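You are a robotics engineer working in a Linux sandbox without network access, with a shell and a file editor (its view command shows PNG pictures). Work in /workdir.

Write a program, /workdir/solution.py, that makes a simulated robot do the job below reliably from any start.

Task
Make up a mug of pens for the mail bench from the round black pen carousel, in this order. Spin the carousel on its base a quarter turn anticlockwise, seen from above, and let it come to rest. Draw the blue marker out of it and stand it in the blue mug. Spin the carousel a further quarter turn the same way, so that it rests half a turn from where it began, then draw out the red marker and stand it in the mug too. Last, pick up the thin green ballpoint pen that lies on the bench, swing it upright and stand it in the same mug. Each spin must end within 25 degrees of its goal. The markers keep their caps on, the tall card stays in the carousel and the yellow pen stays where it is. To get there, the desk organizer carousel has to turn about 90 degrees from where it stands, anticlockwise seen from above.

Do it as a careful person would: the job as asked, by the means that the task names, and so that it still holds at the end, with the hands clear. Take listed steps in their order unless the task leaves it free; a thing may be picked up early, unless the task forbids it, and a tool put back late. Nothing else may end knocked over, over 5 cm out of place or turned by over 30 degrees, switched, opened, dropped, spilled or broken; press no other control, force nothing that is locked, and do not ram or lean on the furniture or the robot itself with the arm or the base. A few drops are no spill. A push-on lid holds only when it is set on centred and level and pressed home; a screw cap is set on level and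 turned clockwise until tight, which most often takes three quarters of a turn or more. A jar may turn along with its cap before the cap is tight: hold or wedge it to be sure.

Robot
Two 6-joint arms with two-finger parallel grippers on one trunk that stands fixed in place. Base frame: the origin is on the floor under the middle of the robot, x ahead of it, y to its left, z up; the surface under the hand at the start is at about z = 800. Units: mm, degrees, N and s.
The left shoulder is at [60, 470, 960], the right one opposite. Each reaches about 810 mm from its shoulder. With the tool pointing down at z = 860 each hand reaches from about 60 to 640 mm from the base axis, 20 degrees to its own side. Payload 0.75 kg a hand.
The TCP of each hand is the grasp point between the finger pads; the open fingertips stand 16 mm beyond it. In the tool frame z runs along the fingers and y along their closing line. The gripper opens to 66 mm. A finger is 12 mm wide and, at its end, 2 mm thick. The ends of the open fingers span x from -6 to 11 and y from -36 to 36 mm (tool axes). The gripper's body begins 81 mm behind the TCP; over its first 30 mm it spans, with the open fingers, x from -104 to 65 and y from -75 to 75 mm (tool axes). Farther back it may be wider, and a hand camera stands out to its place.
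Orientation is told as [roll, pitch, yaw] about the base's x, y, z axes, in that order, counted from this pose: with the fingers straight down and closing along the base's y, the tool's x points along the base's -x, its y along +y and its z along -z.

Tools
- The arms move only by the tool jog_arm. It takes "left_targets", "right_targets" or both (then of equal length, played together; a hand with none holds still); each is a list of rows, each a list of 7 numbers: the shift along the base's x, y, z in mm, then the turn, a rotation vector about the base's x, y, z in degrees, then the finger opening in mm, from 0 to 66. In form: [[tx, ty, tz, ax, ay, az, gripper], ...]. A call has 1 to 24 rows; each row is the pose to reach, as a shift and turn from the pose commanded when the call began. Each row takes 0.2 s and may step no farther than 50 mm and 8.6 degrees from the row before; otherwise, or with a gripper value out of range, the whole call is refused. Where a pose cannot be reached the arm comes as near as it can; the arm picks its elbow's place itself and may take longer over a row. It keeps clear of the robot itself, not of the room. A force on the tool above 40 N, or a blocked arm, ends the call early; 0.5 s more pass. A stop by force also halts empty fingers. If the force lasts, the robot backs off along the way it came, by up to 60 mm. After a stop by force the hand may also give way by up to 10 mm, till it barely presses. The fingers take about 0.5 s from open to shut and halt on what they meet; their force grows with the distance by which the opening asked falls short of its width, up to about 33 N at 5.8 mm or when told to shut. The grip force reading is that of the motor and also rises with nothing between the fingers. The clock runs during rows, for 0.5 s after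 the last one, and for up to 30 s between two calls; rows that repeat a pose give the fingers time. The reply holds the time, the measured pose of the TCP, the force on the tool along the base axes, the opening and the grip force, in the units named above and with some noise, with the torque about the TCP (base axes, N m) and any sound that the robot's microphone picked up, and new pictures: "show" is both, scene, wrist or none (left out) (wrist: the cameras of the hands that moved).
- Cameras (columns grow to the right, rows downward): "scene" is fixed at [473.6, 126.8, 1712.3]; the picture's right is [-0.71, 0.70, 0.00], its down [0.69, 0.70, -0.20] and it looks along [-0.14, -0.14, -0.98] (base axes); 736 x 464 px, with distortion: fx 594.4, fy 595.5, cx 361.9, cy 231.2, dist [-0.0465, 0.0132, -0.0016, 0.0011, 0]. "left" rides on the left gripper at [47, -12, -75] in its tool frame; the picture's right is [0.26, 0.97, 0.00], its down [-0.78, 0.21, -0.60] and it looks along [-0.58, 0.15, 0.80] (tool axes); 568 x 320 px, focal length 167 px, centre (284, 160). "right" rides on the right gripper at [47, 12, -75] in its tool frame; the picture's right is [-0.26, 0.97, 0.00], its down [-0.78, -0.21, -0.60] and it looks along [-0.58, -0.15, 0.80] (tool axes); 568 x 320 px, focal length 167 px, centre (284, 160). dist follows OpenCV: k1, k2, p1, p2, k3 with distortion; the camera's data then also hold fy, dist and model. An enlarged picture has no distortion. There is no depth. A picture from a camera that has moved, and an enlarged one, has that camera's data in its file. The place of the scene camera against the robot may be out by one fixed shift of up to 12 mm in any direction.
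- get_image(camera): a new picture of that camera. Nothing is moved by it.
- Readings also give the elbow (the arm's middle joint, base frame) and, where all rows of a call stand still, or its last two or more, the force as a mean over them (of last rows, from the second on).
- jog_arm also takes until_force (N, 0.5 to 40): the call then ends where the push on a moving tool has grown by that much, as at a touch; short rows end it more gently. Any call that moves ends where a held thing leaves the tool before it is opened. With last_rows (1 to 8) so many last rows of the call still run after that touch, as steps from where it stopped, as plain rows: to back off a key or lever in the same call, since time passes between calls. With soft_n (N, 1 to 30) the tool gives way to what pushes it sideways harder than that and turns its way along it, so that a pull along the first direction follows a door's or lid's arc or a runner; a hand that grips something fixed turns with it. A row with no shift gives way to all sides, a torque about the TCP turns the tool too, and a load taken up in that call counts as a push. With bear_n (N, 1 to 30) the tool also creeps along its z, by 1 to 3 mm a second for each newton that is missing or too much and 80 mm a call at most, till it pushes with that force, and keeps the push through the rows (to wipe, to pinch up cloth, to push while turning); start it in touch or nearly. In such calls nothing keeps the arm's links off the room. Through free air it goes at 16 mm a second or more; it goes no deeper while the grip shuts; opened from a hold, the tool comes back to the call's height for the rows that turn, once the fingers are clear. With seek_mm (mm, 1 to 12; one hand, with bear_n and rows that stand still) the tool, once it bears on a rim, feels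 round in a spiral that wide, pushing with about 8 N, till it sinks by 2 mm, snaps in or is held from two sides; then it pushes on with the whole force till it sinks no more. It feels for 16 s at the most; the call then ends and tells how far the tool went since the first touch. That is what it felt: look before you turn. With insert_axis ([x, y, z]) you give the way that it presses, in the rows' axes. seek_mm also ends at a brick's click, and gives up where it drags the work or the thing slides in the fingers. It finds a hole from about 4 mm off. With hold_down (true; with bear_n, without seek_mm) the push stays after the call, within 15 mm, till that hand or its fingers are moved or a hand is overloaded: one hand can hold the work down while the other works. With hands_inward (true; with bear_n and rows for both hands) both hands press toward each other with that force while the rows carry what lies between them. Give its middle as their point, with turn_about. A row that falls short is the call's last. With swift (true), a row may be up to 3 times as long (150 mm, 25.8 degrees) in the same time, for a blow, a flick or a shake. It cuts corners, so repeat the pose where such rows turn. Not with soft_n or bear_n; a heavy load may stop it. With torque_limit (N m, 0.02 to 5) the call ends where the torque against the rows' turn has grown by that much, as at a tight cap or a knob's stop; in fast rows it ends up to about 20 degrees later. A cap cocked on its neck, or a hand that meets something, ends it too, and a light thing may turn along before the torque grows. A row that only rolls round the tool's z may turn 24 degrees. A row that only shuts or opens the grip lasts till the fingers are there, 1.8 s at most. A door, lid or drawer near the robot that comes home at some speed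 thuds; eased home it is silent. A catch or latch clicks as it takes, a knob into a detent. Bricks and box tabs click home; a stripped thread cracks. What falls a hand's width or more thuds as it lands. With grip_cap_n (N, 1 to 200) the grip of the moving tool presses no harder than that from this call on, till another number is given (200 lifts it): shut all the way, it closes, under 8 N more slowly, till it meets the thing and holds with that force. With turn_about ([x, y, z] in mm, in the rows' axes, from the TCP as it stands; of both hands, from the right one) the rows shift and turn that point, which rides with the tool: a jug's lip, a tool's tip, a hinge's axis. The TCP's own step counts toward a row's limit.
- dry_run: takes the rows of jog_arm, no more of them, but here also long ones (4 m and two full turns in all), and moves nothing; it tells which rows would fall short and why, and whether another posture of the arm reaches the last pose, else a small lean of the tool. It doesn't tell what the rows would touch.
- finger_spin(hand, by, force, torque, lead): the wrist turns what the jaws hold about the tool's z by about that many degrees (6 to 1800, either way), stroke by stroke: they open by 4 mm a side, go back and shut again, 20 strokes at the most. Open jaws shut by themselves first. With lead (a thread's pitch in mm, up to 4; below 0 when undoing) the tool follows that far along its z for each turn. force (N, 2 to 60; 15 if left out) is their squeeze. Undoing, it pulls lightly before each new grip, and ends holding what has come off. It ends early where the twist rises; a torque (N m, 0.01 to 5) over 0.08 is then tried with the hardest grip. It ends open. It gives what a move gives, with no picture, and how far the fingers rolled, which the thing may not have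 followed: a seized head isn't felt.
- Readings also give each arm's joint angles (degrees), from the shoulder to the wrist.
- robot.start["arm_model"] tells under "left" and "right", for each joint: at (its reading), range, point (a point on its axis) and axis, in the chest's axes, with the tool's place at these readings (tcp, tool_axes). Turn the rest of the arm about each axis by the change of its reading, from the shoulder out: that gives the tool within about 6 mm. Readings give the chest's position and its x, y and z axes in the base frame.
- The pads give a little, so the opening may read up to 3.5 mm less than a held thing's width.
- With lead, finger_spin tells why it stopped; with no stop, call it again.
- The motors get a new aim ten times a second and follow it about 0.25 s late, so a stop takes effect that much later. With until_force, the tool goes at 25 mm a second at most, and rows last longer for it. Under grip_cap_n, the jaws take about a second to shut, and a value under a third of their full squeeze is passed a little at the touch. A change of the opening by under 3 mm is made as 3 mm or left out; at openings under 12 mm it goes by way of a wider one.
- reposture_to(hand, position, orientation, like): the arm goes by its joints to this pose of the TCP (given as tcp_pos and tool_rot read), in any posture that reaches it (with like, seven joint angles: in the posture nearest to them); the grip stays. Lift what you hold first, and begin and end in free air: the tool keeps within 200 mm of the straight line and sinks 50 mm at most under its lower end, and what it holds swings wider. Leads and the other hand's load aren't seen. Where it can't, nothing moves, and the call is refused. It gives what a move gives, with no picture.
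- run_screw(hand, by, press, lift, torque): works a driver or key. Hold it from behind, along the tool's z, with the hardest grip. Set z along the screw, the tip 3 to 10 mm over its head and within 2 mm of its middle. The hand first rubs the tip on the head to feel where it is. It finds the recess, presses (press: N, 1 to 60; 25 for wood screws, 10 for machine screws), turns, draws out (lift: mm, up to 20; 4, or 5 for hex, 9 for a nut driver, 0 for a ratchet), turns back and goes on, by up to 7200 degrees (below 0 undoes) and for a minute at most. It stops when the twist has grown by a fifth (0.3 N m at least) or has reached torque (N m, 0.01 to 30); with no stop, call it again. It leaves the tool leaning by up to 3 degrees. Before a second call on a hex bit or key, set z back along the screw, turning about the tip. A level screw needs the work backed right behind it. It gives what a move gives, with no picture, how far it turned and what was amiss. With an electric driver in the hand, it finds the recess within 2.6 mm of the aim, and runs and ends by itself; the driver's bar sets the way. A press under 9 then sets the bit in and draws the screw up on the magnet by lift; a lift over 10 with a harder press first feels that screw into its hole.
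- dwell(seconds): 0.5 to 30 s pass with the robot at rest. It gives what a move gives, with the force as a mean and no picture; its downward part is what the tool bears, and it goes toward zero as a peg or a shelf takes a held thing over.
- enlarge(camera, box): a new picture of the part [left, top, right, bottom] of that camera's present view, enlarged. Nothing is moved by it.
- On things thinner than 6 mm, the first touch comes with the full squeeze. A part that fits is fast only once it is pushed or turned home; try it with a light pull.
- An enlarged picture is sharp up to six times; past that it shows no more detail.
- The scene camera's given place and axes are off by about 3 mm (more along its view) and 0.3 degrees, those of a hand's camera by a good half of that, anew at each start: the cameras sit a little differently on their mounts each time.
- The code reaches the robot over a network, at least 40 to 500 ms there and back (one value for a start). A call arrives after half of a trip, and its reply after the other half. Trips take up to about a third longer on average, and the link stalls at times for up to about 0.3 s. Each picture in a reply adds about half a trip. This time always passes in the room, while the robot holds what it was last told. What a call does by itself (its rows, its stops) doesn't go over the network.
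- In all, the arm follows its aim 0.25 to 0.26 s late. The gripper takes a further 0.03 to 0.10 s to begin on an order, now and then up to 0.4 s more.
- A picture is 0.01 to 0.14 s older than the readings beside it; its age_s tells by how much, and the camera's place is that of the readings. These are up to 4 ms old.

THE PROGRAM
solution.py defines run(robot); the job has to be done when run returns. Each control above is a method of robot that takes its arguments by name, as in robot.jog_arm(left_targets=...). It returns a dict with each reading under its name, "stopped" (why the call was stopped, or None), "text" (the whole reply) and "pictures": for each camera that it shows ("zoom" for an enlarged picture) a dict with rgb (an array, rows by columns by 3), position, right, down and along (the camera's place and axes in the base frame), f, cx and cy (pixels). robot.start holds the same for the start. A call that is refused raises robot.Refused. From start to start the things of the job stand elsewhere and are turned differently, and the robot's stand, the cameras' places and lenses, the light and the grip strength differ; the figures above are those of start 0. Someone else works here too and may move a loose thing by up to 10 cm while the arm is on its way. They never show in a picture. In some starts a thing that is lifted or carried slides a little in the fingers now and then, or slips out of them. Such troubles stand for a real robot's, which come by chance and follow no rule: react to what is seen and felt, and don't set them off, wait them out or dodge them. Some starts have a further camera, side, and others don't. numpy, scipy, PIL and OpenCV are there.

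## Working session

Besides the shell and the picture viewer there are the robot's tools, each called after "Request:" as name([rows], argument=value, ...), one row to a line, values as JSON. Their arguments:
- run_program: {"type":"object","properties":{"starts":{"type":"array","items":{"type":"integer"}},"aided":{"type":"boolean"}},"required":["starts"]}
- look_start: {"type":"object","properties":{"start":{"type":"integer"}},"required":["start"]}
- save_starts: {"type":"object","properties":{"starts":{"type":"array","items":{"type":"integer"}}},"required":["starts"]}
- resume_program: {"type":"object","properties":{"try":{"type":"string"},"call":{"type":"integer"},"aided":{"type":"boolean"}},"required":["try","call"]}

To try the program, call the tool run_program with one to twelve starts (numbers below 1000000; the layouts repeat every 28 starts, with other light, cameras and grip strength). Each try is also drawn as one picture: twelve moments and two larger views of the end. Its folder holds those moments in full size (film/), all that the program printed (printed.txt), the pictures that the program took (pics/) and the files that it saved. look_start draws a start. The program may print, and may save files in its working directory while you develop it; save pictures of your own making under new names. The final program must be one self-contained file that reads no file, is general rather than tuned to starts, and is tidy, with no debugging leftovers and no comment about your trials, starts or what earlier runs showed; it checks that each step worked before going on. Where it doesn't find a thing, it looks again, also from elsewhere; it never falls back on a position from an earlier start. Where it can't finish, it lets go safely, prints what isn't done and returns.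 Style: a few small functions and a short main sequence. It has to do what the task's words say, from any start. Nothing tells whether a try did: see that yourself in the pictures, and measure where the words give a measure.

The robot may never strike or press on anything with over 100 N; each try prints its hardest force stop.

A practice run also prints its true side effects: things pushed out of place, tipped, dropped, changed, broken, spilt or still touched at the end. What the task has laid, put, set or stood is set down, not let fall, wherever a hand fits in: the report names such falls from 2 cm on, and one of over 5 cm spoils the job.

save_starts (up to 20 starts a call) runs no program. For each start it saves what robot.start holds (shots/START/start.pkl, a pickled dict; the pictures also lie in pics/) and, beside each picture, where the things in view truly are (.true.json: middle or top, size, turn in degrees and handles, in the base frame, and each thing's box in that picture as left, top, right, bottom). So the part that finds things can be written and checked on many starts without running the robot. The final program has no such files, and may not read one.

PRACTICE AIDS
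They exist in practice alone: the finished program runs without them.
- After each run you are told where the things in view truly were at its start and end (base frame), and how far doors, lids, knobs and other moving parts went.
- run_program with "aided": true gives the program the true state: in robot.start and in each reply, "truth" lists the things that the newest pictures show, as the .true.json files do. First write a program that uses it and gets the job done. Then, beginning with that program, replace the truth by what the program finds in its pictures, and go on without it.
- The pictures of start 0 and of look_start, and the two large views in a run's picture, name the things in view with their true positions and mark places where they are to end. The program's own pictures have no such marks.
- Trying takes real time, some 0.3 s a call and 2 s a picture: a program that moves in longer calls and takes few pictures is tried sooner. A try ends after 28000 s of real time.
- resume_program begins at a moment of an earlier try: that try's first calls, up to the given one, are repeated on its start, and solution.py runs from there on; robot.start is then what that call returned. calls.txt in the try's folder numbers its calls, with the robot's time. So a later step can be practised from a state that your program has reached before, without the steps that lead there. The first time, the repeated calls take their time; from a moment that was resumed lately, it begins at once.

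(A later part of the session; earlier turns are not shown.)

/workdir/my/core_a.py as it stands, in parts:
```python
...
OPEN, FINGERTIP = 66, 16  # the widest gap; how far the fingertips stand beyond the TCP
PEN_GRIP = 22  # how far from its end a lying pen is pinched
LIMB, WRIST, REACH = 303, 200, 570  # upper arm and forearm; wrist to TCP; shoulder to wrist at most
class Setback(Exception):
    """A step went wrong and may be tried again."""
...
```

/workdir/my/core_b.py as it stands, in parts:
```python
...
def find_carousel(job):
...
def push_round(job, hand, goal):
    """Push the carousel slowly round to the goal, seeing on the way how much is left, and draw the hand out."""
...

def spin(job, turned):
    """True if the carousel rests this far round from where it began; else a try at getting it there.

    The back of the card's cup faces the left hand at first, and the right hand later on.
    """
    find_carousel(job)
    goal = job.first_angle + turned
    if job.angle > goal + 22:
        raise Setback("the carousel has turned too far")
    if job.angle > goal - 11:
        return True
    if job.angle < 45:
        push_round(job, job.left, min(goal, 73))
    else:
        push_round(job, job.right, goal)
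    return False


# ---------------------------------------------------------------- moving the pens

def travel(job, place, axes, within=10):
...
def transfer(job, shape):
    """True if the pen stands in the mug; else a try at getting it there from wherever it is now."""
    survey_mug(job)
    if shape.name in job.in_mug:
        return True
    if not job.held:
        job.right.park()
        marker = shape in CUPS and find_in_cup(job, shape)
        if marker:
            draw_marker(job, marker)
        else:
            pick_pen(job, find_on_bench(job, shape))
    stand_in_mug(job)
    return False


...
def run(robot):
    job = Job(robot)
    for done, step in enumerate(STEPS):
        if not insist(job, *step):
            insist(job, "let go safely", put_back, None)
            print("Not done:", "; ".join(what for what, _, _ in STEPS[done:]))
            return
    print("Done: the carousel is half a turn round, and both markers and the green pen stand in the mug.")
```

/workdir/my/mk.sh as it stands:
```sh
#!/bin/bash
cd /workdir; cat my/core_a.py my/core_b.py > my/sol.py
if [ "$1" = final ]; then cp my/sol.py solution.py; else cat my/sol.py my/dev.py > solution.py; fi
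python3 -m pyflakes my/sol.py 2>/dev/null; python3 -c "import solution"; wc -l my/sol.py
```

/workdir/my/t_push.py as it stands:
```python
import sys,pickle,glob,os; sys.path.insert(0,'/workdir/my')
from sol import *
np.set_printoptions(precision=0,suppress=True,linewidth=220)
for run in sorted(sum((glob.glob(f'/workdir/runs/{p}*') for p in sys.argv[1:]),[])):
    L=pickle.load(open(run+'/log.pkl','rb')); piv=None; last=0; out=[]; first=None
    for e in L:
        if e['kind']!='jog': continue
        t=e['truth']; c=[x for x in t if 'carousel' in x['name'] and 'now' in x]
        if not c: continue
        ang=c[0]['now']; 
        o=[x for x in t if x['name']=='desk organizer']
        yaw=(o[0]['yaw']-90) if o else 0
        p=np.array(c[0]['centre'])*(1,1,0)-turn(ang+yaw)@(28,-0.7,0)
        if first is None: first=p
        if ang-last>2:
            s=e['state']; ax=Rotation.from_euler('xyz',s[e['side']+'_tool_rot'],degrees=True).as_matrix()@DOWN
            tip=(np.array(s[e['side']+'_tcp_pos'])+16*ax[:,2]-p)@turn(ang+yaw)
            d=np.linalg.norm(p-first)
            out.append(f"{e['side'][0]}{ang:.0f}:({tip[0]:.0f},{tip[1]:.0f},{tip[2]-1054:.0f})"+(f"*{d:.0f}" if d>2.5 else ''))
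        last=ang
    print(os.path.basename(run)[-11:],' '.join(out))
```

View /workdir/runs/020_start11/film.png

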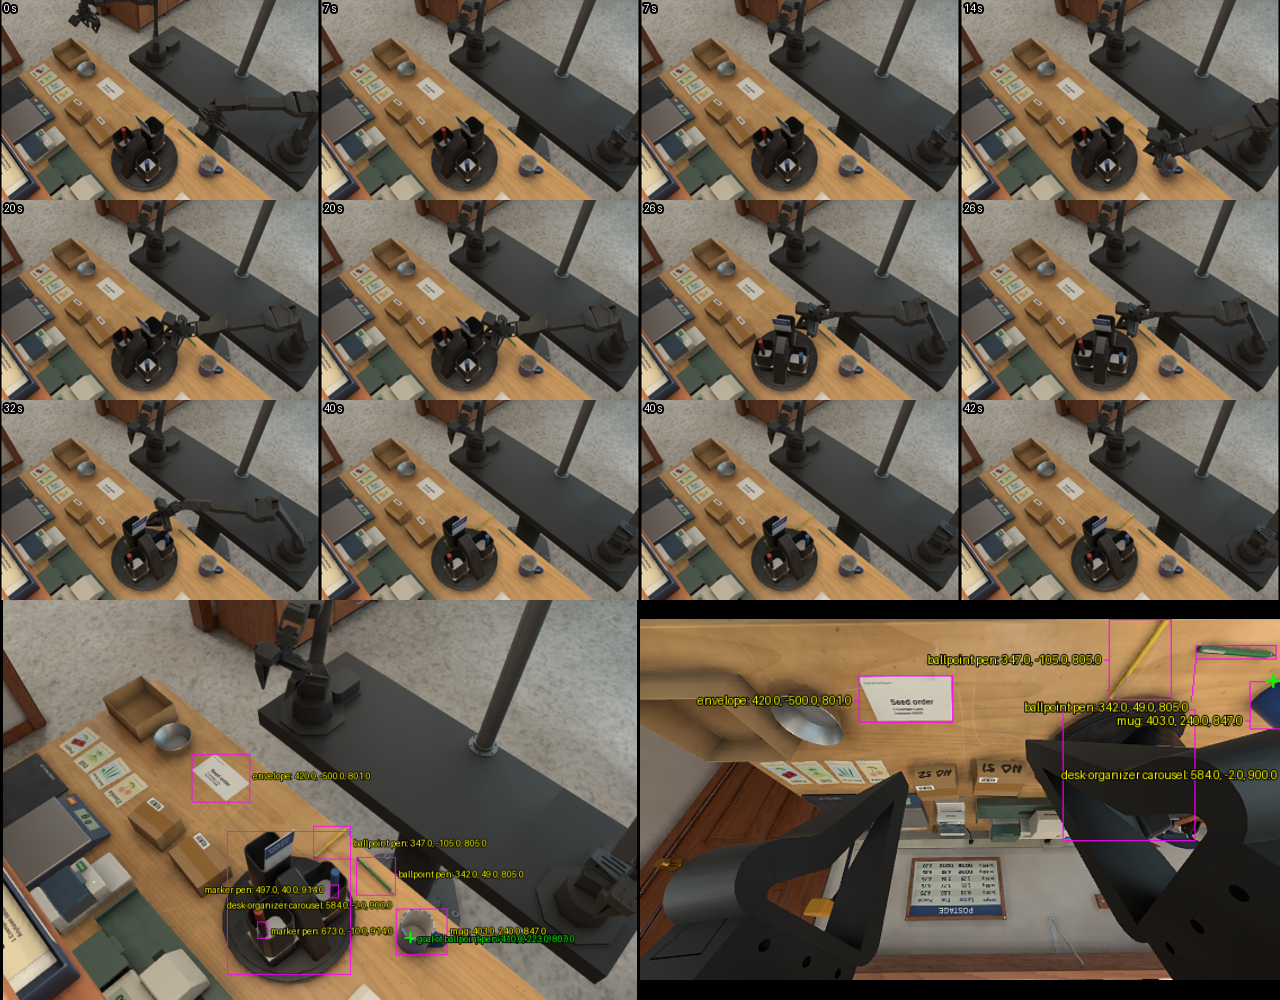

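```bash
cd /workdir && cp my/core_a.py my/core_a_v6.py; cp my/core_b.py my/core_b_v6.py; cat my/fault.py
```

```text
# ================= practice faults =================
_F = {'list': [], 'job': None}
def _pending(kind, name):
    for f in _F['list']:
        if f[:2] == (kind, name): _F['list'].remove(f); print('FAULT', f); return f
def _drop(job):
    job.left.robot.jog_arm(left_targets=[[0, 0, 0, 0, 0, 0, 40.0]] * 5, show='none')
    job.left.jog(np.zeros((5, 6)))
    raise Setback('(fault) slipped out')
_sim = stand_in_mug
def stand_in_mug(job):
    name = job.held.shape.name
    if _pending('slide', name):
        place = -dot(job.held.foot, job.held.up) * job.held.up + job.held.foot
        job.held = job.held.moved(Rotation.from_rotvec([0, 14, 0], degrees=True).as_matrix(), 7 * job.held.up)
    if _pending('mug', name):
        d = 85 * level(RNG.uniform(100, 170)); job.mug = job.mug._replace(foot=job.mug.foot + d); job.mug_seen = {k: v + d for k, v in job.mug_seen.items()}
        job.in_mug = {k: r.moved(np.eye(3), d) for k, r in job.in_mug.items()}
    f = _pending('drop', name)
    if f:
        goal, facing = plan_stand(job); over = way_into_mug(job.mug, goal)[0]
        p, a = pose_holding(job.held, goal._replace(foot=over + 90 * UP), facing); via = plan_route(job, p, a)
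        if f[2] == 1: job.left.move(*via, step=30)
        if f[2] == 2: travel(job, p, a)
        if f[2] == 3: job.left.shift(-110 * UP, step=15)
        _drop(job)
    return _sim(job)
_fob = find_on_bench
def find_on_bench(job, shape):
    rod = _fob(job, shape); f = _pending('moved', shape.name)
    return rod._replace(foot=rod.foot + f[2]) if f else rod
_fic = find_in_cup
def find_in_cup(job, shape):
    rod = _fic(job, shape); f = _pending('moved', shape.name)
    if f: job.pivot = job.pivot + f[2]; return rod._replace(foot=rod.foot + f[2])
    return rod
_B, _R, _G = BLUE.name, RED.name, GREEN.name
_PLANS = [[('drop', _B, 3), ('mug', _R), ('moved', _G, np.array([-20, 80, 0]))],
          [('drop', _B, 1), ('slide', _R), ('drop', _G, 0)],
          [('mug', _B), ('drop', _R, 3), ('slide', _G)],
          [('slide', _B), ('drop', _R, 1), ('mug', _G)],
          [('moved', _B, np.array([-60, 50, 0])), ('drop', _R, 2), ('drop', _G, 1)],
          [('drop', _B, 0), ('moved', _R, np.array([-20, 40, 0])), ('drop', _G, 2)]]
_run2 = run
def run(robot):
    k = int(robot.start['left_tcp_pos'][0] * 10)
    _F['list'] = list(_PLANS[k % len(_PLANS)]); print('PLAN', _F['list'])
    _run2(robot)
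```

```bash
cd /workdir && my/mk.sh && cat my/fault.py >> solution.py && python3 -c "import solution"
```

```text
934 my/sol.py
```

Request:
run_program(starts=[10,1,0,47,707,27], aided=true)

```text
start 10: the program ran to its end; ended at 520 s after 312 calls; force stops 0; side effects: none; picture: runs/021_start10/film.png
truly, at the start (base frame, mm): desk organizer carousel middle [608.0, -31.0, 900.0], turned to 0.0 degrees (shut 0.0, open 360.0); marker pen middle [640.0, 60.0, 914.0], turned -180.0 degrees; mug top [414.0, 225.0, 807.0], turned -27.0 degrees; marker pen middle [610.0, -120.0, 914.0], turned -180.0 degrees; ballpoint pen middle [400.0, 100.0, 805.0], turned -180.0 degrees; mug middle [430.0, 217.0, 847.0], turned -27.0 degrees; rate chart middle [549.0, -30.0, 999.0], turned 90.0 degrees; ballpoint pen middle [347.0, -105.0, 805.0], turned -180.0 degrees; marker cap middle [610.0, -120.0, 1001.0], turned -180.0 degrees; marker cap middle [640.0, 60.0, 1001.0], turned -180.0 degrees; desk organizer middle [580.0, -30.0, 810.0], turned 90.0 degrees; clipped report middle [640.0, 310.0, 801.0], turned -180.0 degrees; mail bench middle drawer middle [491.0, 0.0, 675.0], slid to 0.0 (shut 0.0, open 357.0); parcel middle [650.0, -290.0, 830.0], turned -94.0 degrees
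truly, at the end (base frame, mm): desk organizer carousel middle [552.0, -26.0, 900.0], turned to 174.3 degrees (shut 0.0, open 360.0); marker pen middle [433.0, 233.0, 886.0], turned -49.0 degrees; mug top [414.0, 225.0, 807.0], turned -28.0 degrees; marker pen middle [438.0, 217.0, 891.0], turned 24.0 degrees; ballpoint pen middle [405.0, 236.0, 877.0], turned -4.0 degrees; envelope middle [420.0, -500.0, 801.0], turned 90.0 degrees; marker cap middle [474.0, 255.0, 960.0], turned -49.0 degrees; marker cap middle [469.0, 232.0, 971.0], turned 24.0 degrees; envelope middle [420.0, 600.0, 801.0], turned 90.0 degrees; mug middle [430.0, 217.0, 847.0], turned -28.0 degrees; ballpoint pen middle [347.0, -105.0, 805.0], turned -180.0 degrees
truly, parts that move: desk organizer carousel turns from 0 (shut) to 360 (open) degrees: 0 at the start, 0 to 174.3 on the way, 174.3 at the end; mail bench middle drawer slides from 0 (shut) to 357 (open) mm: 0 at the start, 0 to 0 on the way, 0 at the end; postage meter zero key slides from 0 (shut) to 3 (open) mm: -0 at the start, -0 to -0 on the way, -0 at the end; postage meter ink cover turns from 0 (shut) to 100 (open) degrees: -0 at the start, -0 to -0 on the way, -0 at the end; postage meter start key slides from 0 (shut) to 3 (open) mm: -0 at the start, -0 to -0 on the way, -0 at the end
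0.79 foot [419.2 236.6 813.2] up% [ 5.   0.2 99.9] | foot err [ 5.2 11.6 13.2] top err [10.  11.8 13. ]
  [309] survey_mug    right blue marker s=0.31 foot [405.5 209.2 807. ] up% [37.7 29.2 87.9] | foot err [13.8 -1.6 -4.5] top err [-4.6  6.4  2. ]
  [309] survey_mug    right red marker  s=0.51 foot [419.8 210.  807. ] up% [33.4 16.2 92.8] | foot err [13.2  8.2 -3.2] top err [ 8.9  6.2 -1.2]
  [309] survey_mug    right green pen   s=0.54 foot [410.5 242.5 807. ] up% [ 0.1 -3.5 99.9] | mid err [ 5.6  4.1 -0. ] foot err [5.5 6.5 0. ] true yaw,tilt,z [ -4.  90. 807.] az -88
  [311] <genexpr>     scene carousel    s=0.28 foot [579.4 -24.3 800. ] up% [  0.   0. 100.] 
  [311] <genexpr>     scene carousel    s=0.28 foot [579.4 -24.3 800. ] up% [  0.   0. 100.] 
  [312] angle 178 true [174.3]
Done: the carousel is half a turn round, and both markers and the green pen stand in the mug.

start 1: the program ran to its end; ended at 399 s after 239 calls; force stops 0; side effects: ballpoint pen was dropped, not set down; picture: runs/021_start1/film.png
truly, at the start (base frame, mm): desk organizer carousel middle [608.0, -31.0, 900.0], turned to 0.0 degrees (shut 0.0, open 360.0); marker pen middle [640.0, 60.0, 914.0], turned -180.0 degrees; mug top [484.0, 239.0, 807.0], turned -108.0 degrees; marker pen middle [610.0, -120.0, 914.0], turned -180.0 degrees; ballpoint pen middle [334.0, 5.0, 805.0], turned -78.0 degrees; mug middle [478.0, 222.0, 847.0], turned -108.0 degrees; ballpoint pen middle [347.0, -105.0, 805.0], turned -180.0 degrees; rate chart middle [549.0, -30.0, 999.0], turned 90.0 degrees; marker cap middle [610.0, -120.0, 1001.0], turned -180.0 degrees; marker cap middle [640.0, 60.0, 1001.0], turned -180.0 degrees; desk organizer middle [580.0, -30.0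, 810.0], turned 90.0 degrees; clipped report middle [640.0, 310.0, 801.0], turned -180.0 degrees; mail bench middle drawer middle [491.0, 0.0, 675.0], slid to 0.0 (shut 0.0, open 357.0); parcel middle [650.0, -290.0, 830.0], turned -94.0 degrees; envelope middle [420.0, -500.0, 801.0], turned 90.0 degrees
truly, at the end (base frame, mm): desk organizer carousel middle [552.0, -27.0, 900.0], turned to 176.2 degrees (shut 0.0, open 360.0); marker pen middle [503.0, 247.0, 887.0], turned -38.0 degrees; mug top [484.0, 239.0, 807.0], turned -108.0 degrees; marker pen middle [504.0, 227.0, 889.0], turned 75.0 degrees; ballpoint pen middle [486.0, 215.0, 885.0], turned 146.0 degrees; envelope middle [420.0, -500.0, 801.0], turned 90.0 degrees; envelope middle [420.0, 600.0, 801.0], turned 90.0 degrees; marker cap middle [548.0, 249.0, 962.0], turned -38.0 degrees; marker cap middle [544.0, 232.0, 966.0], turned 75.0 degrees; ballpoint pen middle [347.0, -105.0, 805.0], turned -180.0 degrees; mug middle [478.0, 222.0, 847.0], turned -108.0 degrees
truly, parts that move: desk organizer carousel turns from 0 (shut) to 360 (open) degrees: 0 at the start, 0 to 176.2 on the way, 176.2 at the end; mail bench middle drawer slides from 0 (shut) to 357 (open) mm: 0 at the start, 0 to 0 on the way, 0 at the end; postage meter start key slides from 0 (shut) to 3 (open) mm: -0 at the start, -0 to -0 on the way, -0 at the end; postage meter clear key slides from 0 (shut) to 3 (open) mm: -0 at the start, -0 to -0 on the way, -0 at the end; postage meter ink cover turns from 0 (shut) to 100 (open) degrees: -0 at the start, -0 to -0 on the way, -0 at the end; postage meter zero key slides from 0 (shut) to 3 (open) mm: -0 at the start, -0 to -0 on the way, -0 at the end
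87.9 238.3 792.9] up% [ 2.6  8.7 99.6] | foot err [ 3.9 -0.7 -7.1] top err [ 6.3  7.5 -7.5]
  [236] survey_mug    right blue marker s=0.41 foot [472.1 253.9 807. ] up% [44.6 -2.9 89.5] | foot err [14.4  8.9 -4.6] top err [ 0.6 -1.5  2.9]
  [236] survey_mug    right red marker  s=0.58 foot [478.  232.2 807. ] up% [38.9 -0.9 92.1] | foot err [14.5 10.3 -4. ] top err [ 0.2 -3.   3. ]
  [236] survey_mug    right green pen   s=0.56 foot [448.5 238.6 807. ] up% [ 41.3 -28.2  86.6] | mid err [ -8.6   3.9 -17.4] foot err [-13.9   7.7 -14.1] true yaw,tilt,z [146.  66. 822.] az -34
  [238] <genexpr>     scene carousel    s=0.10 foot [565.8   8.3 800. ] up% [  0.   0. 100.] 
  [238] <genexpr>     scene carousel    s=0.49 foot [580.6 -33.2 800. ] up% [  0.   0. 100.] 
  [239] angle 172 true [176.2]
Done: the carousel is half a turn round, and both markers and the green pen stand in the mug.

start 0: the program ran to its end; ended at 533 s after 285 calls; force stops 0; side effects: none; picture: runs/021_start0/film.png
truly, at the start (base frame, mm): desk organizer carousel middle [558.0, -31.0, 900.0], turned to 0.0 degrees (shut 0.0, open 360.0); marker pen middle [590.0, 60.0, 914.0], turned -180.0 degrees; mug top [393.0, 208.0, 807.0], turned -16.0 degrees; marker pen middle [560.0, -120.0, 914.0], turned -180.0 degrees; ballpoint pen middle [315.0, 113.0, 805.0], turned 91.0 degrees; rate chart middle [499.0, -30.0, 999.0], turned 90.0 degrees; ballpoint pen middle [297.0, -105.0, 805.0], turned -180.0 degrees; marker cap middle [560.0, -120.0, 1001.0], turned -180.0 degrees; mug middle [410.0, 203.0, 847.0], turned -16.0 degrees; desk organizer middle [530.0, -30.0, 810.0], turned 90.0 degrees; marker cap middle [590.0, 60.0, 1001.0], turned -180.0 degrees; parcel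 middle [600.0, -290.0, 830.0], turned -94.0 degrees; envelope middle [370.0, -500.0, 801.0], turned 90.0 degrees; clipped report middle [590.0, 310.0, 801.0], turned -180.0 degrees
truly, at the end (base frame, mm): desk organizer carousel middle [502.0, -27.0, 900.0], turned to 176.8 degrees (shut 0.0, open 360.0); marker pen middle [410.0, 223.0, 888.0], turned 0.0 degrees; mug top [393.0, 208.0, 807.0], turned -16.0 degrees; marker pen middle [369.0, 231.0, 909.0], turned -36.0 degrees; ballpoint pen middle [368.0, 200.0, 877.0], turned 135.0 degrees; envelope middle [370.0, -500.0, 801.0], turned 90.0 degrees; marker cap middle [452.0, 231.0, 964.0], turned 0.0 degrees; envelope middle [370.0, 600.0, 801.0], turned 90.0 degrees; ballpoint pen middle [297.0, -105.0, 805.0], turned -180.0 degrees; mug middle [410.0, 203.0, 847.0], turned -16.0 degrees; marker cap middle [388.0, 193.0, 833.0], turned -36.0 degrees; weighing dish middle [390.0, -700.0, 821.0], turned 90.0 degrees
truly, parts that move: desk organizer carousel turns from 0 (shut) to 360 (open) degrees: 0 at the start, 0 to 176.8 on the way, 176.8 at the end; postage meter start key slides from 0 (shut) to 3 (open) mm: -0 at the start, -0 to -0 on the way, -0 at the end; postage meter ink cover turns from 0 (shut) to 100 (open) degrees: -0 at the start, -0 to -0 on the way, -0 at the end; postage meter zero key slides from 0 (shut) to 3 (open) mm: -0 at the start, -0 to -0 on the way, -0 at the end; mail bench left drawer slides from 0 (shut) to 357 (open) mm: 0 at the start, 0 to 0 on the way, 0 at the end
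2 782.6] up% [ 2.9 10.  99.5] | foot err [  1.   -7.8 -17.4] top err [  3.8   1.7 -17.9]
  [282] survey_mug    right blue marker s=0.46 foot [375.9 222.1 807. ] up% [39.8  4.2 91.7] | foot err [ 8.3  7.1 -4.3] top err [-8.6 -2.8  4.7]
  [282] survey_mug    right red marker  s=0.68 foot [385.7 193.7 807. ] up% [-17.5  34.8  92.1] | foot err [  35.9  -75.7 -178.8] top err [-42.6  81.3 180. ]
  [282] survey_mug    right green pen   s=0.66 foot [366.  196.2 807. ] up% [-0.9  3.5 99.9] | mid err [-2.7 -1.3 -0. ] foot err [-2.  -3.8  0. ] true yaw,tilt,z [135.  90. 807.] az 105
  [284] <genexpr>     scene carousel    s=0.66 foot [529.7 -31.8 800. ] up% [  0.   0. 100.] 
  [284] <genexpr>     scene carousel    s=0.66 foot [529.7 -31.8 800. ] up% [  0.   0. 100.] 
  [285] angle 176 true [176.8]
Done: the carousel is half a turn round, and both markers and the green pen stand in the mug.

start 47: the program ran to its end; ended at 507 s after 262 calls; force stops 0; side effects: marker pen was dropped, not set down; picture: runs/021_start47/film.png
truly, at the start (base frame, mm): desk organizer carousel middle [608.0, -31.0, 900.0], turned to 0.0 degrees (shut 0.0, open 360.0); marker pen middle [640.0, 60.0, 914.0], turned -180.0 degrees; mug top [441.0, 273.0, 807.0], turned -98.0 degrees; marker pen middle [610.0, -120.0, 914.0], turned -180.0 degrees; ballpoint pen middle [311.0, 54.0, 805.0], turned -82.0 degrees; mug middle [438.0, 255.0, 847.0], turned -98.0 degrees; ballpoint pen middle [347.0, -105.0, 805.0], turned -180.0 degrees; rate chart middle [549.0, -30.0, 999.0], turned 90.0 degrees; marker cap middle [640.0, 60.0, 1001.0], turned -180.0 degrees; marker cap middle [610.0, -120.0, 1001.0], turned -180.0 degrees; desk organizer middle [580.0, -30.0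, 810.0], turned 90.0 degrees; clipped report middle [640.0, 310.0, 801.0], turned -180.0 degrees; mail bench middle drawer middle [491.0, 0.0, 675.0], slid to 0.0 (shut 0.0, open 357.0); parcel middle [650.0, -290.0, 830.0], turned -94.0 degrees; envelope middle [420.0, -500.0, 801.0], turned 90.0 degrees
truly, at the end (base frame, mm): desk organizer carousel middle [552.0, -32.0, 900.0], turned to 186.4 degrees (shut 0.0, open 360.0); marker pen middle [461.0, 276.0, 886.0], turned -68.0 degrees; mug top [441.0, 273.0, 807.0], turned -98.0 degrees; marker pen middle [459.0, 259.0, 889.0], turned 73.0 degrees; ballpoint pen middle [441.0, 294.0, 877.0], turned -178.0 degrees; marker cap middle [507.0, 274.0, 960.0], turned -68.0 degrees; marker cap middle [500.0, 257.0, 965.0], turned 73.0 degrees; envelope middle [420.0, -500.0, 801.0], turned 90.0 degrees; envelope middle [420.0, 600.0, 801.0], turned 90.0 degrees; mug middle [438.0, 255.0, 847.0], turned -98.0 degrees; ballpoint pen middle [347.0, -105.0, 805.0], turned -180.0 degrees
truly, parts that move: desk organizer carousel turns from 0 (shut) to 360 (open) degrees: 0 at the start, 0 to 186.4 on the way, 186.4 at the end; mail bench middle drawer slides from 0 (shut) to 357 (open) mm: 0 at the start, 0 to 0 on the way, 0 at the end; postage meter start key slides from 0 (shut) to 3 (open) mm: -0 at the start, -0 to -0 on the way, -0 at the end; postage meter ink cover turns from 0 (shut) to 100 (open) degrees: -0 at the start, -0 to -0 on the way, -0 at the end; postage meter zero key slides from 0 (shut) to 3 (open) mm: -0 at the start, -0 to -0 on the way, -0 at the end; postage meter nine key slides from 0 (shut) to 3 (open) mm: -0 at the start, -0 to -0 on the way, -0 at the end; mail bench left drawer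 slides from 0 (shut) to 357 (open) mm: 0 at the start, 0 to 0 on the way, 0 at the end
7 289.8 807. ] up% [ 30.5 -23.   92.4] | foot err [-6.6 28.8 -4.6] top err [-40.5 -12.6   4.3]
  [258] survey_mug    left  blue marker s=0.86 foot [434.6 255.6 807. ] up% [39.9  9.6 91.2] | foot err [17.4 -5.4 -4.6] top err [ 2.1 18.4  1.9]
  [259] survey_mug    left  red marker  s=0.62 foot [420.5 265.9 807. ] up% [42.2 -5.2 90.5] | foot err [ 3.2  4.8 -4.6] top err [-7.2 -1.   0.4]
  [259] survey_mug    left  green pen   s=0.53 foot [436.3 291.2 807. ] up% [ -1.3   2.1 100. ] | mid err [-5.6 -1.3 -0. ] foot err [-4.7 -2.8  0. ] true yaw,tilt,z [-178.   90.  807.] az 123
  [261] <genexpr>     scene carousel    s=0.30 foot [581.7 -36.2 800. ] up% [  0.   0. 100.] 
  [261] <genexpr>     scene carousel    s=0.30 foot [581.7 -36.2 800. ] up% [  0.   0. 100.] 
  [262] angle 185 true [186.4]
Done: the carousel is half a turn round, and both markers and the green pen stand in the mug.

start 707: the program ran to its end; ended at 534 s after 269 calls; force stops 0; side effects: none; picture: runs/021_start707/film.png
truly, at the start (base frame, mm): desk organizer carousel middle [558.0, 19.0, 900.0], turned to 0.0 degrees (shut 0.0, open 360.0); marker pen middle [590.0, 110.0, 914.0], turned 180.0 degrees; mug top [418.0, 343.0, 807.0], turned -173.0 degrees; marker pen middle [560.0, -70.0, 914.0], turned 180.0 degrees; ballpoint pen middle [301.0, 222.0, 805.0], turned 78.0 degrees; rate chart middle [499.0, 20.0, 999.0], turned 90.0 degrees; ballpoint pen middle [297.0, -55.0, 805.0], turned -180.0 degrees; mug middle [400.0, 341.0, 847.0], turned -173.0 degrees; marker cap middle [560.0, -70.0, 1001.0], turned 180.0 degrees; marker cap middle [590.0, 110.0, 1001.0], turned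 180.0 degrees; desk organizer middle [530.0, 20.0, 810.0], turned 90.0 degrees; clipped report middle [590.0, 360.0, 801.0], turned -180.0 degrees; parcel middle [600.0, -240.0, 830.0], turned -94.0 degrees; mail bench middle drawer middle [441.0, 50.0, 675.0], slid to 0.0 (shut 0.0, open 357.0); envelope middle [370.0, -450.0, 801.0], turned 90.0 degrees
truly, at the end (base frame, mm): desk organizer carousel middle [502.0, 20.0, 900.0], turned to 182.1 degrees (shut 0.0, open 360.0); marker pen middle [440.0, 348.0, 887.0], turned -19.0 degrees; mug top [418.0, 343.0, 807.0], turned -173.0 degrees; marker pen middle [435.0, 331.0, 887.0], turned 94.0 degrees; ballpoint pen middle [410.0, 319.0, 887.0], turned 119.0 degrees; marker cap middle [483.0, 339.0, 962.0], turned -19.0 degrees; marker cap middle [478.0, 321.0, 962.0], turned 94.0 degrees; envelope middle [370.0, -450.0, 801.0], turned 90.0 degrees; mug middle [400.0, 341.0, 847.0], turned -173.0 degrees; envelope middle [370.0, 650.0, 801.0], turned 90.0 degrees; weighing dish middle [390.0, -650.0, 821.0], turned 90.0 degrees
truly, parts that move: desk organizer carousel turns from 0 (shut) to 360 (open) degrees: 0 at the start, 0 to 182.1 on the way, 182.1 at the end; mail bench middle drawer slides from 0 (shut) to 357 (open) mm: 0 at the start, 0 to 0 on the way, 0 at the end; postage meter ink cover turns from 0 (shut) to 100 (open) degrees: -0 at the start, -0 to -0 on the way, -0 at the end; postage meter start key slides from 0 (shut) to 3 (open) mm: -0 at the start, -0 to -0 on the way, -0 at the end
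68.2 807. ] up% [ 42.9 -11.9  89.6] | foot err [ 7.4 11.1 -4.1] top err [-5.8  8.1  2.5]
  [265] survey_mug    left  blue marker s=0.81 foot [419.1 334.2 807. ] up% [38.8 -0.6 92.2] | foot err [27.6 -6.9 -4.2] top err [ 6.3 14.9  7.8]
  [266] survey_mug    left  red marker  s=0.41 foot [393.5 346.9 807. ] up% [ 44.7 -11.3  88.7] | foot err [ 2.   5.8 -4.2] top err [-7.3  6.3  0.9]
  [266] survey_mug    left  green pen   s=0.58 foot [378.8 360.6 807. ] up% [ 28.1 -43.7  85.5] | mid err [-11.5  11.  -20.2] foot err [-17.9  17.7 -15.6] true yaw,tilt,z [119.  67. 826.] az -57
  [268] <genexpr>     scene carousel    s=0.16 foot [501.2  38.1 800. ] up% [  0.   0. 100.] 
  [268] <genexpr>     scene carousel    s=0.47 foot [525.7  19.8 800. ] up% [  0.   0. 100.] 
  [269] angle 177 true [182.1]
Done: the carousel is half a turn round, and both markers and the green pen stand in the mug.

start 27: the program ran to its end; ended at 417 s after 281 calls; force stops 0; side effects: marker pen was dropped, not set down; picture: runs/021_start27/film.png
truly, at the start (base frame, mm): desk organizer carousel middle [558.0, 19.0, 900.0], turned to 0.0 degrees (shut 0.0, open 360.0); marker pen middle [590.0, 110.0, 914.0], turned -180.0 degrees; marker pen middle [560.0, -70.0, 914.0], turned -180.0 degrees; ballpoint pen middle [287.0, 181.0, 805.0], turned 75.0 degrees; rate chart middle [499.0, 20.0, 999.0], turned 90.0 degrees; ballpoint pen middle [297.0, -55.0, 805.0], turned -180.0 degrees; marker cap middle [560.0, -70.0, 1001.0], turned -180.0 degrees; marker cap middle [590.0, 110.0, 1001.0], turned -180.0 degrees; mug middle [435.0, 369.0, 847.0], turned 103.0 degrees; desk organizer middle [530.0, 20.0, 810.0], turned 90.0 degrees; parcel middle [600.0, -240.0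, 830.0], turned -94.0 degrees; mail bench middle drawer middle [441.0, 50.0, 675.0], slid to 0.0 (shut 0.0, open 357.0)
truly, at the end (base frame, mm): desk organizer carousel middle [502.0, 21.0, 900.0], turned to 180.8 degrees (shut 0.0, open 360.0); marker pen middle [460.0, 353.0, 890.0], turned -25.0 degrees; marker pen middle [438.0, 372.0, 887.0], turned 102.0 degrees; ballpoint pen middle [421.0, 360.0, 877.0], turned -161.0 degrees; marker cap middle [456.0, 414.0, 961.0], turned 102.0 degrees; envelope middle [370.0, -450.0, 801.0], turned 90.0 degrees; marker cap middle [491.0, 330.0, 968.0], turned -25.0 degrees; mug middle [432.0, 369.0, 847.0], turned 101.0 degrees; weighing dish middle [390.0, -650.0, 821.0], turned 90.0 degrees; envelope middle [370.0, 650.0, 801.0], turned 90.0 degrees; parcel middle [610.0, -420.0, 835.0], turned -84.0 degrees
truly, parts that move: desk organizer carousel turns from 0 (shut) to 360 (open) degrees: 0 at the start, 0 to 180.8 on the way, 180.8 at the end; mail bench middle drawer slides from 0 (shut) to 357 (open) mm: 0 at the start, 0 to 0 on the way, 0 at the end; postage meter ink cover turns from 0 (shut) to 100 (open) degrees: -0 at the start, -0 to -0 on the way, -0 at the end; postage meter start key slides from 0 (shut) to 3 (open) mm: -0 at the start, -0 to -0 on the way, -0 at the end; postage meter zero key slides from 0 (shut) to 3 (open) mm: -0 at the start, -0 to -0 on the way, -0 at the end; mail bench left drawer slides from 0 (shut) to 357 (open) mm: 0 at the start, 0 to 0 on the way, 0 at the end
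88.2 831. ] up% [  3.1   0.2 100. ] | foot err [-2.1 37.2 31. ] top err [ 0.8 37.4 31. ]
  [277] survey_mug    right blue marker s=0.35 foot [430.8 377.2 807. ] up% [ 26.5 -28.6  92.1] | foot err [ 2.2  1.  -4.1] top err [-16.2  -3.4   0.8]
  [277] survey_mug    right red marker  s=0.45 foot [421.6 342.6 807. ] up% [17.9 41.6 89.2] | foot err [ 1.8 13.1 -5.1] top err [-3.9 -0.4  3.1]
  [277] survey_mug    right green pen   s=0.47 foot [417. 381. 807.] up% [  1.  -19.9  98. ] | mid err [-3.3  7.1 -1.4] foot err [-15.5  17.1  -1.1] true yaw,tilt,z [-161.   80.  807.] az -87
  [280] <genexpr>     scene carousel    s=0.51 foot [527.3  19.1 800. ] up% [  0.   0. 100.] 
  [280] <genexpr>     scene carousel    s=0.51 foot [527.3  19.1 800. ] up% [  0.   0. 100.] 
  [281] angle 186 true [180.8]
Done: the carousel is half a turn round, and both markers and the green pen stand in the mug.
```

```bash
cd /workdir && export OMP_NUM_THREADS=1; python3 my/t_push.py 021 | cut -c1-330; for r in runs/021*; do echo $r; grep -h "PLAN\|FAULT\|Setback\|jog.*f=[3-9][3-9]\|Trace" $r/printed.txt | cut -c1-190; grep -h "angle" $r/printed.txt | sed 's/ *\[[0-9]*\] //; s/angle //; s/ true //' | tr '\n' ' '; echo; done
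```

```text
021_start0 l6:(-60,48,-38) l17:(-59,47,-37) l28:(-61,46,-35) l38:(-62,46,-35) l48:(-65,44,-37) l58:(-68,42,-36) l70:(-68,39,-37) r72:(-61,43,-46) r78:(-66,43,-41) r87:(-66,43,-36) r89:(-66,43,-35) r105:(-66,44,-36) r118:(-66,43,-38) r131:(-66,43,-35) r144:(-65,43,-37) r158:(-66,43,-37) r167:(-66,42,-37) r177:(-66,42,-36)
021_start1 l7:(-55,46,-38) l18:(-58,46,-42) l26:(-61,45,-34) l39:(-63,45,-32) l50:(-63,45,-37) l62:(-64,44,-38) l75:(-66,43,-28) r90:(-63,45,-35) r104:(-67,45,-37) r119:(-67,43,-36) r131:(-68,43,-37) r144:(-69,42,-36) r156:(-69,40,-36) r167:(-69,38,-37) r176:(-71,36,-34)
021_start10 l12:(-62,48,-35) l25:(-64,48,-38) l40:(-60,46,-34) l51:(-63,44,-36) l60:(-62,44,-39) l71:(-62,41,-30) r83:(-57,44,-37) r91:(-60,45,-37) r109:(-56,45,-36) r125:(-55,46,-37) r140:(-55,46,-37) r155:(-56,47,-36) r174:(-53,51,-31)
021_start27 l5:(-62,48,-36) l18:(-61,48,-34) l26:(-67,48,-38) l37:(-66,46,-36) l48:(-66,44,-36) l59:(-68,42,-36) l68:(-69,40,-37) r84:(-50,59,-47) r89:(-52,56,-44) r96:(-58,53,-36) r104:(-64,49,-36) r115:(-63,46,-36) r126:(-63,42,-37) r137:(-65,41,-35) r149:(-66,39,-36) r164:(-64,39,-35) r181:(-64,42,-35)
021_start47 l7:(-60,45,-37) l21:(-61,46,-37) l31:(-62,45,-36) l40:(-64,45,-37) l50:(-66,45,-36) l61:(-66,43,-37) l70:(-68,41,-36) r79:(-61,48,-37) r90:(-64,48,-39) r93:(-66,47,-36) r106:(-68,45,-36) r117:(-69,44,-37) r127:(-71,42,-36) r139:(-71,38,-36) r148:(-74,36,-35) r158:(-69,30,-39) r164:(-78,23,-30) r170:(-79,18,-42) r175:
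21_start707 l3:(-65,48,-38) l15:(-66,47,-38) l26:(-67,46,-33) l40:(-66,46,-37) l51:(-66,47,-35) l62:(-65,47,-37) l71:(-66,47,-35) r76:(-73,31,-37) r94:(-73,36,-33) r97:(-69,38,-38) r117:(-63,43,-35) r134:(-61,46,-37) r149:(-59,49,-36) r168:(-55,52,-37) r181:(-50,53,-29)
runs/021_start0
PLAN [('slide', 'blue marker'), ('drop', 'red marker', 1), ('mug', 'green pen')]
FAULT ('slide', 'blue marker')
FAULT ('drop', 'red marker', 1)
Setback while trying to stand the red marker in the mug: (fault) slipped out
FAULT ('mug', 'green pen')
Setback while trying to stand the green pen in the mug: the mug is not where it was
-1[0.0] -1[0.0] 7[6.0] 47[47.7] 70[69.6] 70[69.7] 70[69.7] 73[72.2] 86[86.9] 88[86.9] 87[86.9] 90[86.9] 90[86.9] 90[89.0] 158[157.8] 176[176.8] 176[176.8] 176[176.8] 182[176.8] 176[176.8] 
runs/021_start1
PLAN [('drop', 'blue marker', 0), ('moved', 'red marker', array([-20,  40,   0])), ('drop', 'green pen', 2)]
FAULT ('drop', 'blue marker', 0)
Setback while trying to stand the blue marker in the mug: (fault) slipped out
FAULT ('moved', 'red marker', array([-20,  40,   0]))
FAULT ('drop', 'green pen', 2)
Setback while trying to stand the green pen in the mug: (fault) slipped out
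0[0.0] 0[0.0] 7[7.1] 48[49.5] 74[75.0] 73[75.0] 75[75.0] 76[76.9] 89[90.4] 89[90.4] 89[90.4] 90[90.4] 89[90.4] 90[90.4] 89[91.1] 156[155.8] 177[176.2] 177[176.2] 177[176.2] 172[176.2] 
runs/021_start10
PLAN [('drop', 'blue marker', 3), ('mug', 'red marker'), ('moved', 'green pen', array([-20,  80,   0]))]
FAULT ('drop', 'blue marker', 3)
Setback while trying to stand the blue marker in the mug: (fault) slipped out
FAULT ('mug', 'red marker')
Setback while trying to stand the red marker in the mug: the mug is not where it was
FAULT ('moved', 'green pen', array([-20,  80,   0]))
Setback while trying to stand the green pen in the mug: the green pen is not where it was
-1[0.0] -1[0.0] -1[0.0] 53[51.4] 72[70.6] 72[70.6] 72[70.6] 70[71.3] 91[91.0] 92[91.1] 92[91.1] 92[91.1] 92[91.1] 92[91.1] 91[92.2] 178[174.3] 178[174.3] 177[174.3] 178[174.3] 
runs/021_start27
PLAN [('drop', 'blue marker', 1), ('slide', 'red marker'), ('drop', 'green pen', 0)]
FAULT ('drop', 'blue marker', 1)
Setback while trying to stand the blue marker in the mug: (fault) slipped out
FAULT ('slide', 'red marker')
FAULT ('drop', 'green pen', 0)
Setback while trying to stand the green pen in the mug: (fault) slipped out
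-1[0.0] 0[0.0] 5[5.1] 48[48.3] 70[68.4] 70[68.4] 70[68.4] 83[84.2] 88[89.3] 88[89.3] 88[89.3] 88[89.3] 88[89.3] 94[95.5] 150[149.3] 185[180.8] 185[180.8] 185[180.8] 186[180.8] 
runs/021_start47
PLAN [('moved', 'blue marker', array([-60,  50,   0])), ('drop', 'red marker', 2), ('drop', 'green pen', 1)]
FAULT ('moved', 'blue marker', array([-60,  50,   0]))
FAULT ('drop', 'red marker', 2)
Setback while trying to stand the red marker in the mug: (fault) slipped out
FAULT ('drop', 'green pen', 1)
Setback while trying to stand the green pen in the mug: (fault) slipped out
1[0.0] 1[0.0] 8[7.4] 50[50.2] 70[70.9] 70[70.9] 71[70.9] 78[78.9] 90[90.2] 91[90.2] 90[90.2] 90[90.2] 91[90.2] 93[92.7] 148[148.5] 157[158.2] 170[169.7] 174[175.7] 185[186.4] 185[186.4] 185[186.4] 
runs/021_start707
PLAN [('drop', 'blue marker', 0), ('moved', 'red marker', array([-20,  40,   0])), ('drop', 'green pen', 2)]
FAULT ('drop', 'blue marker', 0)
Setback while trying to stand the blue marker in the mug: (fault) slipped out
FAULT ('moved', 'red marker', array([-20,  40,   0]))
  [188] jog left f=34 [] 
FAULT ('drop', 'green pen', 2)
Setback while trying to stand the green pen in the mug: (fault) slipped out
-1[0.0] -1[0.0] 2[3.1] 53[50.7] 69[71.1] 72[71.1] 71[71.1] 71[71.1] 75[75.6] 92[93.5] 93[93.5] 93[93.5] 94[93.5] 93[93.5] 93[93.5] 92[93.5] 170[167.8] 178[181.2] 179[181.2] 179[181.2] 177[182.1] 
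```

```bash
cd /workdir && export OMP_NUM_THREADS=1; python3 my/t_push.py 021_start47 016 017 | awk '{printf "%s ", $1; for(i=NF-5;i<=NF;i++) printf "%s ", $i; print ""}'; grep -n "push_round\|angle" runs/021_start47/printed.txt | tail -12
```

```text
6_start1003 r110:(-55,45,-31) r124:(-56,45,-33) r138:(-58,44,-33) r155:(-57,45,-33) r170:(-60,45,-33) r181:(-59,45,-31) 
_start20417 r120:(-68,43,-33) r133:(-68,42,-33) r146:(-70,42,-32) r157:(-70,40,-28) r165:(-71,38,-32) r173:(-73,35,-33) 
016_start21 r120:(-68,44,-32) r135:(-69,44,-33) r147:(-69,43,-33) r160:(-70,43,-32) r170:(-69,43,-33) r178:(-69,42,-28) 
016_start27 r116:(-67,45,-31) r128:(-67,42,-34) r141:(-69,40,-33) r155:(-69,39,-31) r166:(-67,40,-27) r179:(-66,41,-39) 
start301288 r115:(-75,44,-31) r130:(-73,46,-33) r142:(-73,46,-32) r157:(-71,48,-34) r170:(-71,48,-32) r185:(-65,51,-32) 
016_start43 r110:(-74,43,-32) r123:(-70,43,-32) r139:(-66,44,-33) r155:(-63,45,-33) r169:(-59,45,-31) r184:(-58,46,-34) 
016_start47 r116:(-71,44,-32) r128:(-72,41,-34) r140:(-74,39,-31) r150:(-75,34,-27) r159:(-75,29,-37) r167:(-78,20,-33) 
start480022 r133:(-65,44,-33) r147:(-64,45,-32) r159:(-65,43,-29) r171:(-64,43,-37) r181:(-63,43,-34) l189:(10,-66,-46) 
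6_start5150 r115:(-68,44,-32) r128:(-68,44,-31) r142:(-68,42,-33) r156:(-68,41,-33) r166:(-68,40,-33) r178:(-66,39,-31) 
_start64123 r122:(-62,45,-31) r135:(-63,45,-32) r150:(-61,46,-32) r164:(-61,46,-33) r172:(-61,46,-32) r181:(-59,46,-32) 
start777001 r109:(-72,45,-32) r124:(-68,44,-33) r138:(-68,42,-31) r154:(-66,41,-35) r165:(-64,39,-29) r176:(-64,36,-34) 
start912345 r119:(-76,43,-33) r130:(-79,43,-33) r142:(-80,43,-32) r155:(-77,43,-33) r166:(-77,43,-33) r178:(-76,42,-32) 
017_start0 r117:(-68,44,-32) r131:(-68,43,-32) r143:(-69,43,-32) r157:(-69,42,-33) r168:(-68,42,-32) r177:(-66,41,-32) 
017_start1 r118:(-69,44,-32) r131:(-71,43,-33) r144:(-69,42,-33) r155:(-71,41,-32) r167:(-73,38,-27) r176:(-73,35,-32) 
017_start10 r90:(-63,44,-31) r105:(-59,44,-32) r122:(-57,45,-33) r138:(-57,46,-32) r153:(-58,47,-33) r171:(-54,50,-33) 
017_start11 r108:(-62,41,-32)*13 r122:(-59,44,-32)*14 r137:(-60,47,-32)*13 r153:(-56,49,-33)*14 r172:(-54,52,-26)*14 r181:(-51,53,-31)*14 
017_start2 r139:(-71,45,-33) r150:(-76,44,-33) r162:(-78,43,-27) r169:(-78,42,-37) r175:(-81,41,-31) r181:(-82,41,-32) 
017_start5 r122:(-62,43,-32) r137:(-63,42,-33) r149:(-66,42,-32) r161:(-67,40,-31) r168:(-69,37,-31) r174:(-71,36,-37) 
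021_start47 r148:(-74,36,-35) r158:(-69,30,-39) r164:(-78,23,-30) r170:(-79,18,-42) r175:(-76,16,-37) r186:(-75,14,-35) 
41:  [51] angle 90 true [90.2]
88:  [98] angle 90 true [90.2]
89:  [98] t=176.1 >push_round
92:  [101] angle 91 true [90.2]
95:  [104] angle 93 true [92.7]
98:  [110] angle 148 true [148.5]
101:  [112] angle 157 true [158.2]
104:  [115] angle 170 true [169.7]
107:  [117] angle 174 true [175.7]
110:  [124] angle 185 true [186.4]
119:  [134] angle 185 true [186.4]
253:  [262] angle 185 true [186.4]
```

```bash
cd /workdir && python3 - <<'EOF'
s=open('my/core_b.py').read()
old=s[s.index('def spin(job, turned):'):s.index('# ---------------------------------------------------------------- moving the pens')]
new='''def spin(job, turned):
    """True if the carousel rests this far round from where it began; else a try at getting it there.

    The back of the card's cup faces the left hand at first, and the right hand later on.
    """
    find_carousel(job)
    goal = job.first_angle + turned
    if job.angle > goal + 22:
        raise Setback("the carousel has turned too far")
    if job.angle > goal - 11:
        print(f"The carousel rests {job.angle - job.first_angle:.0f} degrees round from where it began.")
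        return True
    if job.angle < 45:
        push_round(job, job.left, min(goal, LEFT_HAND_LIMIT))
    else:
        push_round(job, job.right, goal)
    return False


'''
s=s.replace(old,new)
s=s.replace('''    if shape.name in job.in_mug:
        return True
    if not job.held:''','''    if shape.name in job.in_mug:
        print(f"The {shape.name} stands in the mug.")
        return True
    if not job.held:''')
s=s.replace('''    print("Done: the carousel is half a turn round, and both markers and the green pen stand in the mug.")''','''    print("The job is done.")''')
open('my/core_b.py','w').write(s)
s=open('my/core_a.py').read()
s=s.replace('''PEN_GRIP = 22  #''','''LEFT_HAND_LIMIT = 73  # the carousel angle up to which the left hand can follow the card's cup
PEN_GRIP = 22  #''')
open('my/core_a.py','w').write(s)
EOF
my/mk.sh final; awk 'length>120' solution.py; python3 -m pyflakes solution.py; grep -n "truth\|open(\|pickle\|start [0-9]" solution.py; head -45 solution.py; python3 - <<'EOF'
import random
random.seed(7); L=list(range(28)); random.shuffle(L)
print([28*random.randrange(2000,35000)+k for k in L])
EOF
md5sum solution.py
```

```text
937 my/sol.py
"""Make up a mug of pens from the pen carousel.

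The hands push the carousel round; the left one carries the pens while the right one lends its camera.
Things are found by fitting their outlines to the colours in the pictures.
Lengths are in mm and angles in degrees, in the robot's base frame.
"""
from collections import namedtuple

import cv2
import numpy as np
from scipy.spatial.transform import Rotation

RNG = np.random.default_rng(0)
UP = np.array([0.0, 0.0, 1.0])
BENCH = 800.0

# A shape is a stack of coloured bands, measured from its top. A band with a lid has a top face of its colour;
# one that is cut from a longer band lacks an edge at its start (0) or its end (1).
Band = namedtuple("Band", "colour start end radius lid cuts", defaults=[()])
Shape = namedtuple("Shape", "name length radius bands taper", defaults=[0])
BLUE = Shape("blue marker", 200, 8.5, (Band("blue", 0, 50, 9.5, True), Band("blue", 53, 130, 8.5, False)))
RED = Shape("red marker", 200, 8.5, (Band("red", 0, 50, 9.5, True), Band("red", 53, 130, 8.5, False)))
GREEN = Shape("green pen", 140, 5, (Band("green", 7.5, 132.5, 4.4, True),))  # either end may be the top
MUG = Shape("mug", 95, 39, (Band("not wood", 0, 90, 39, True),), 0.03)  # as seen from above
MUG_WALL = Shape("mug", 95, 39, (Band("blue", 1, 91, 38.5, False),), 0.04)  # as seen from the side
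BASE = Shape("carousel", 20, 165, (Band("not wood", 0, 3, 164, True),))
MUG_FLOOR, MUG_RIM, MUG_FLOOR_RADIUS, MUG_BORE = BENCH + 7, BENCH + MUG.length, 32.0, 35.0

# The carousel in its own frame, whose x axis runs from the card's cup to the fin between the markers' cups.
Cup = namedtuple("Cup", "x y rim")
PLATE, CUP_HALF = BENCH + 26, 40.0
CARD_CUP = Cup(-60, 0, BENCH + 254)
CUPS = {BLUE: Cup(45, 75, BENCH + 176), RED: Cup(45, -75, BENCH + 196)}
SEATS = {BLUE: (60, 90, PLATE), RED: (30, -90, PLATE)}

DOWN = np.diag([-1.0, 1.0, -1.0])
SHOULDERS = {"left": np.array([60.0, 470.0, 960.0]), "right": np.array([60.0, -470.0, 960.0])}
PARKED = {"left": ((260, 480, 1130), 0, 20), "right": ((260, -400, 1100), 10, 20)}  # place, azimuth, tilt
LOOKOUTS = (((230, -60, 1080), 60, 25), ((230, -200, 1080), 40, 25), ((230, 40, 1080), 45, 25))
OPEN, FINGERTIP = 66, 16  # the widest gap; how far the fingertips stand beyond the TCP
LEFT_HAND_LIMIT = 73  # the carousel angle up to which the left hand can follow the card's cup
PEN_GRIP = 22  # how far from its end a lying pen is pinched
LIMB, WRIST, REACH = 303, 200, 570  # upper arm and forearm; wrist to TCP; shoulder to wrist at most


[783897, 146977, 461686, 141464, 300363, 587438, 825118, 320703, 272159, 622072, 387645, 245109, 400751, 739361, 234780, 171198, 165384, 433939, 966942, 840627, 632439, 910381, 887574, 719489, 606080, 511852, 385872, 503926]
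54d781e57d573b3a3b5a45c44c4630e3  solution.py
python3.13: No module named pyflakes
```

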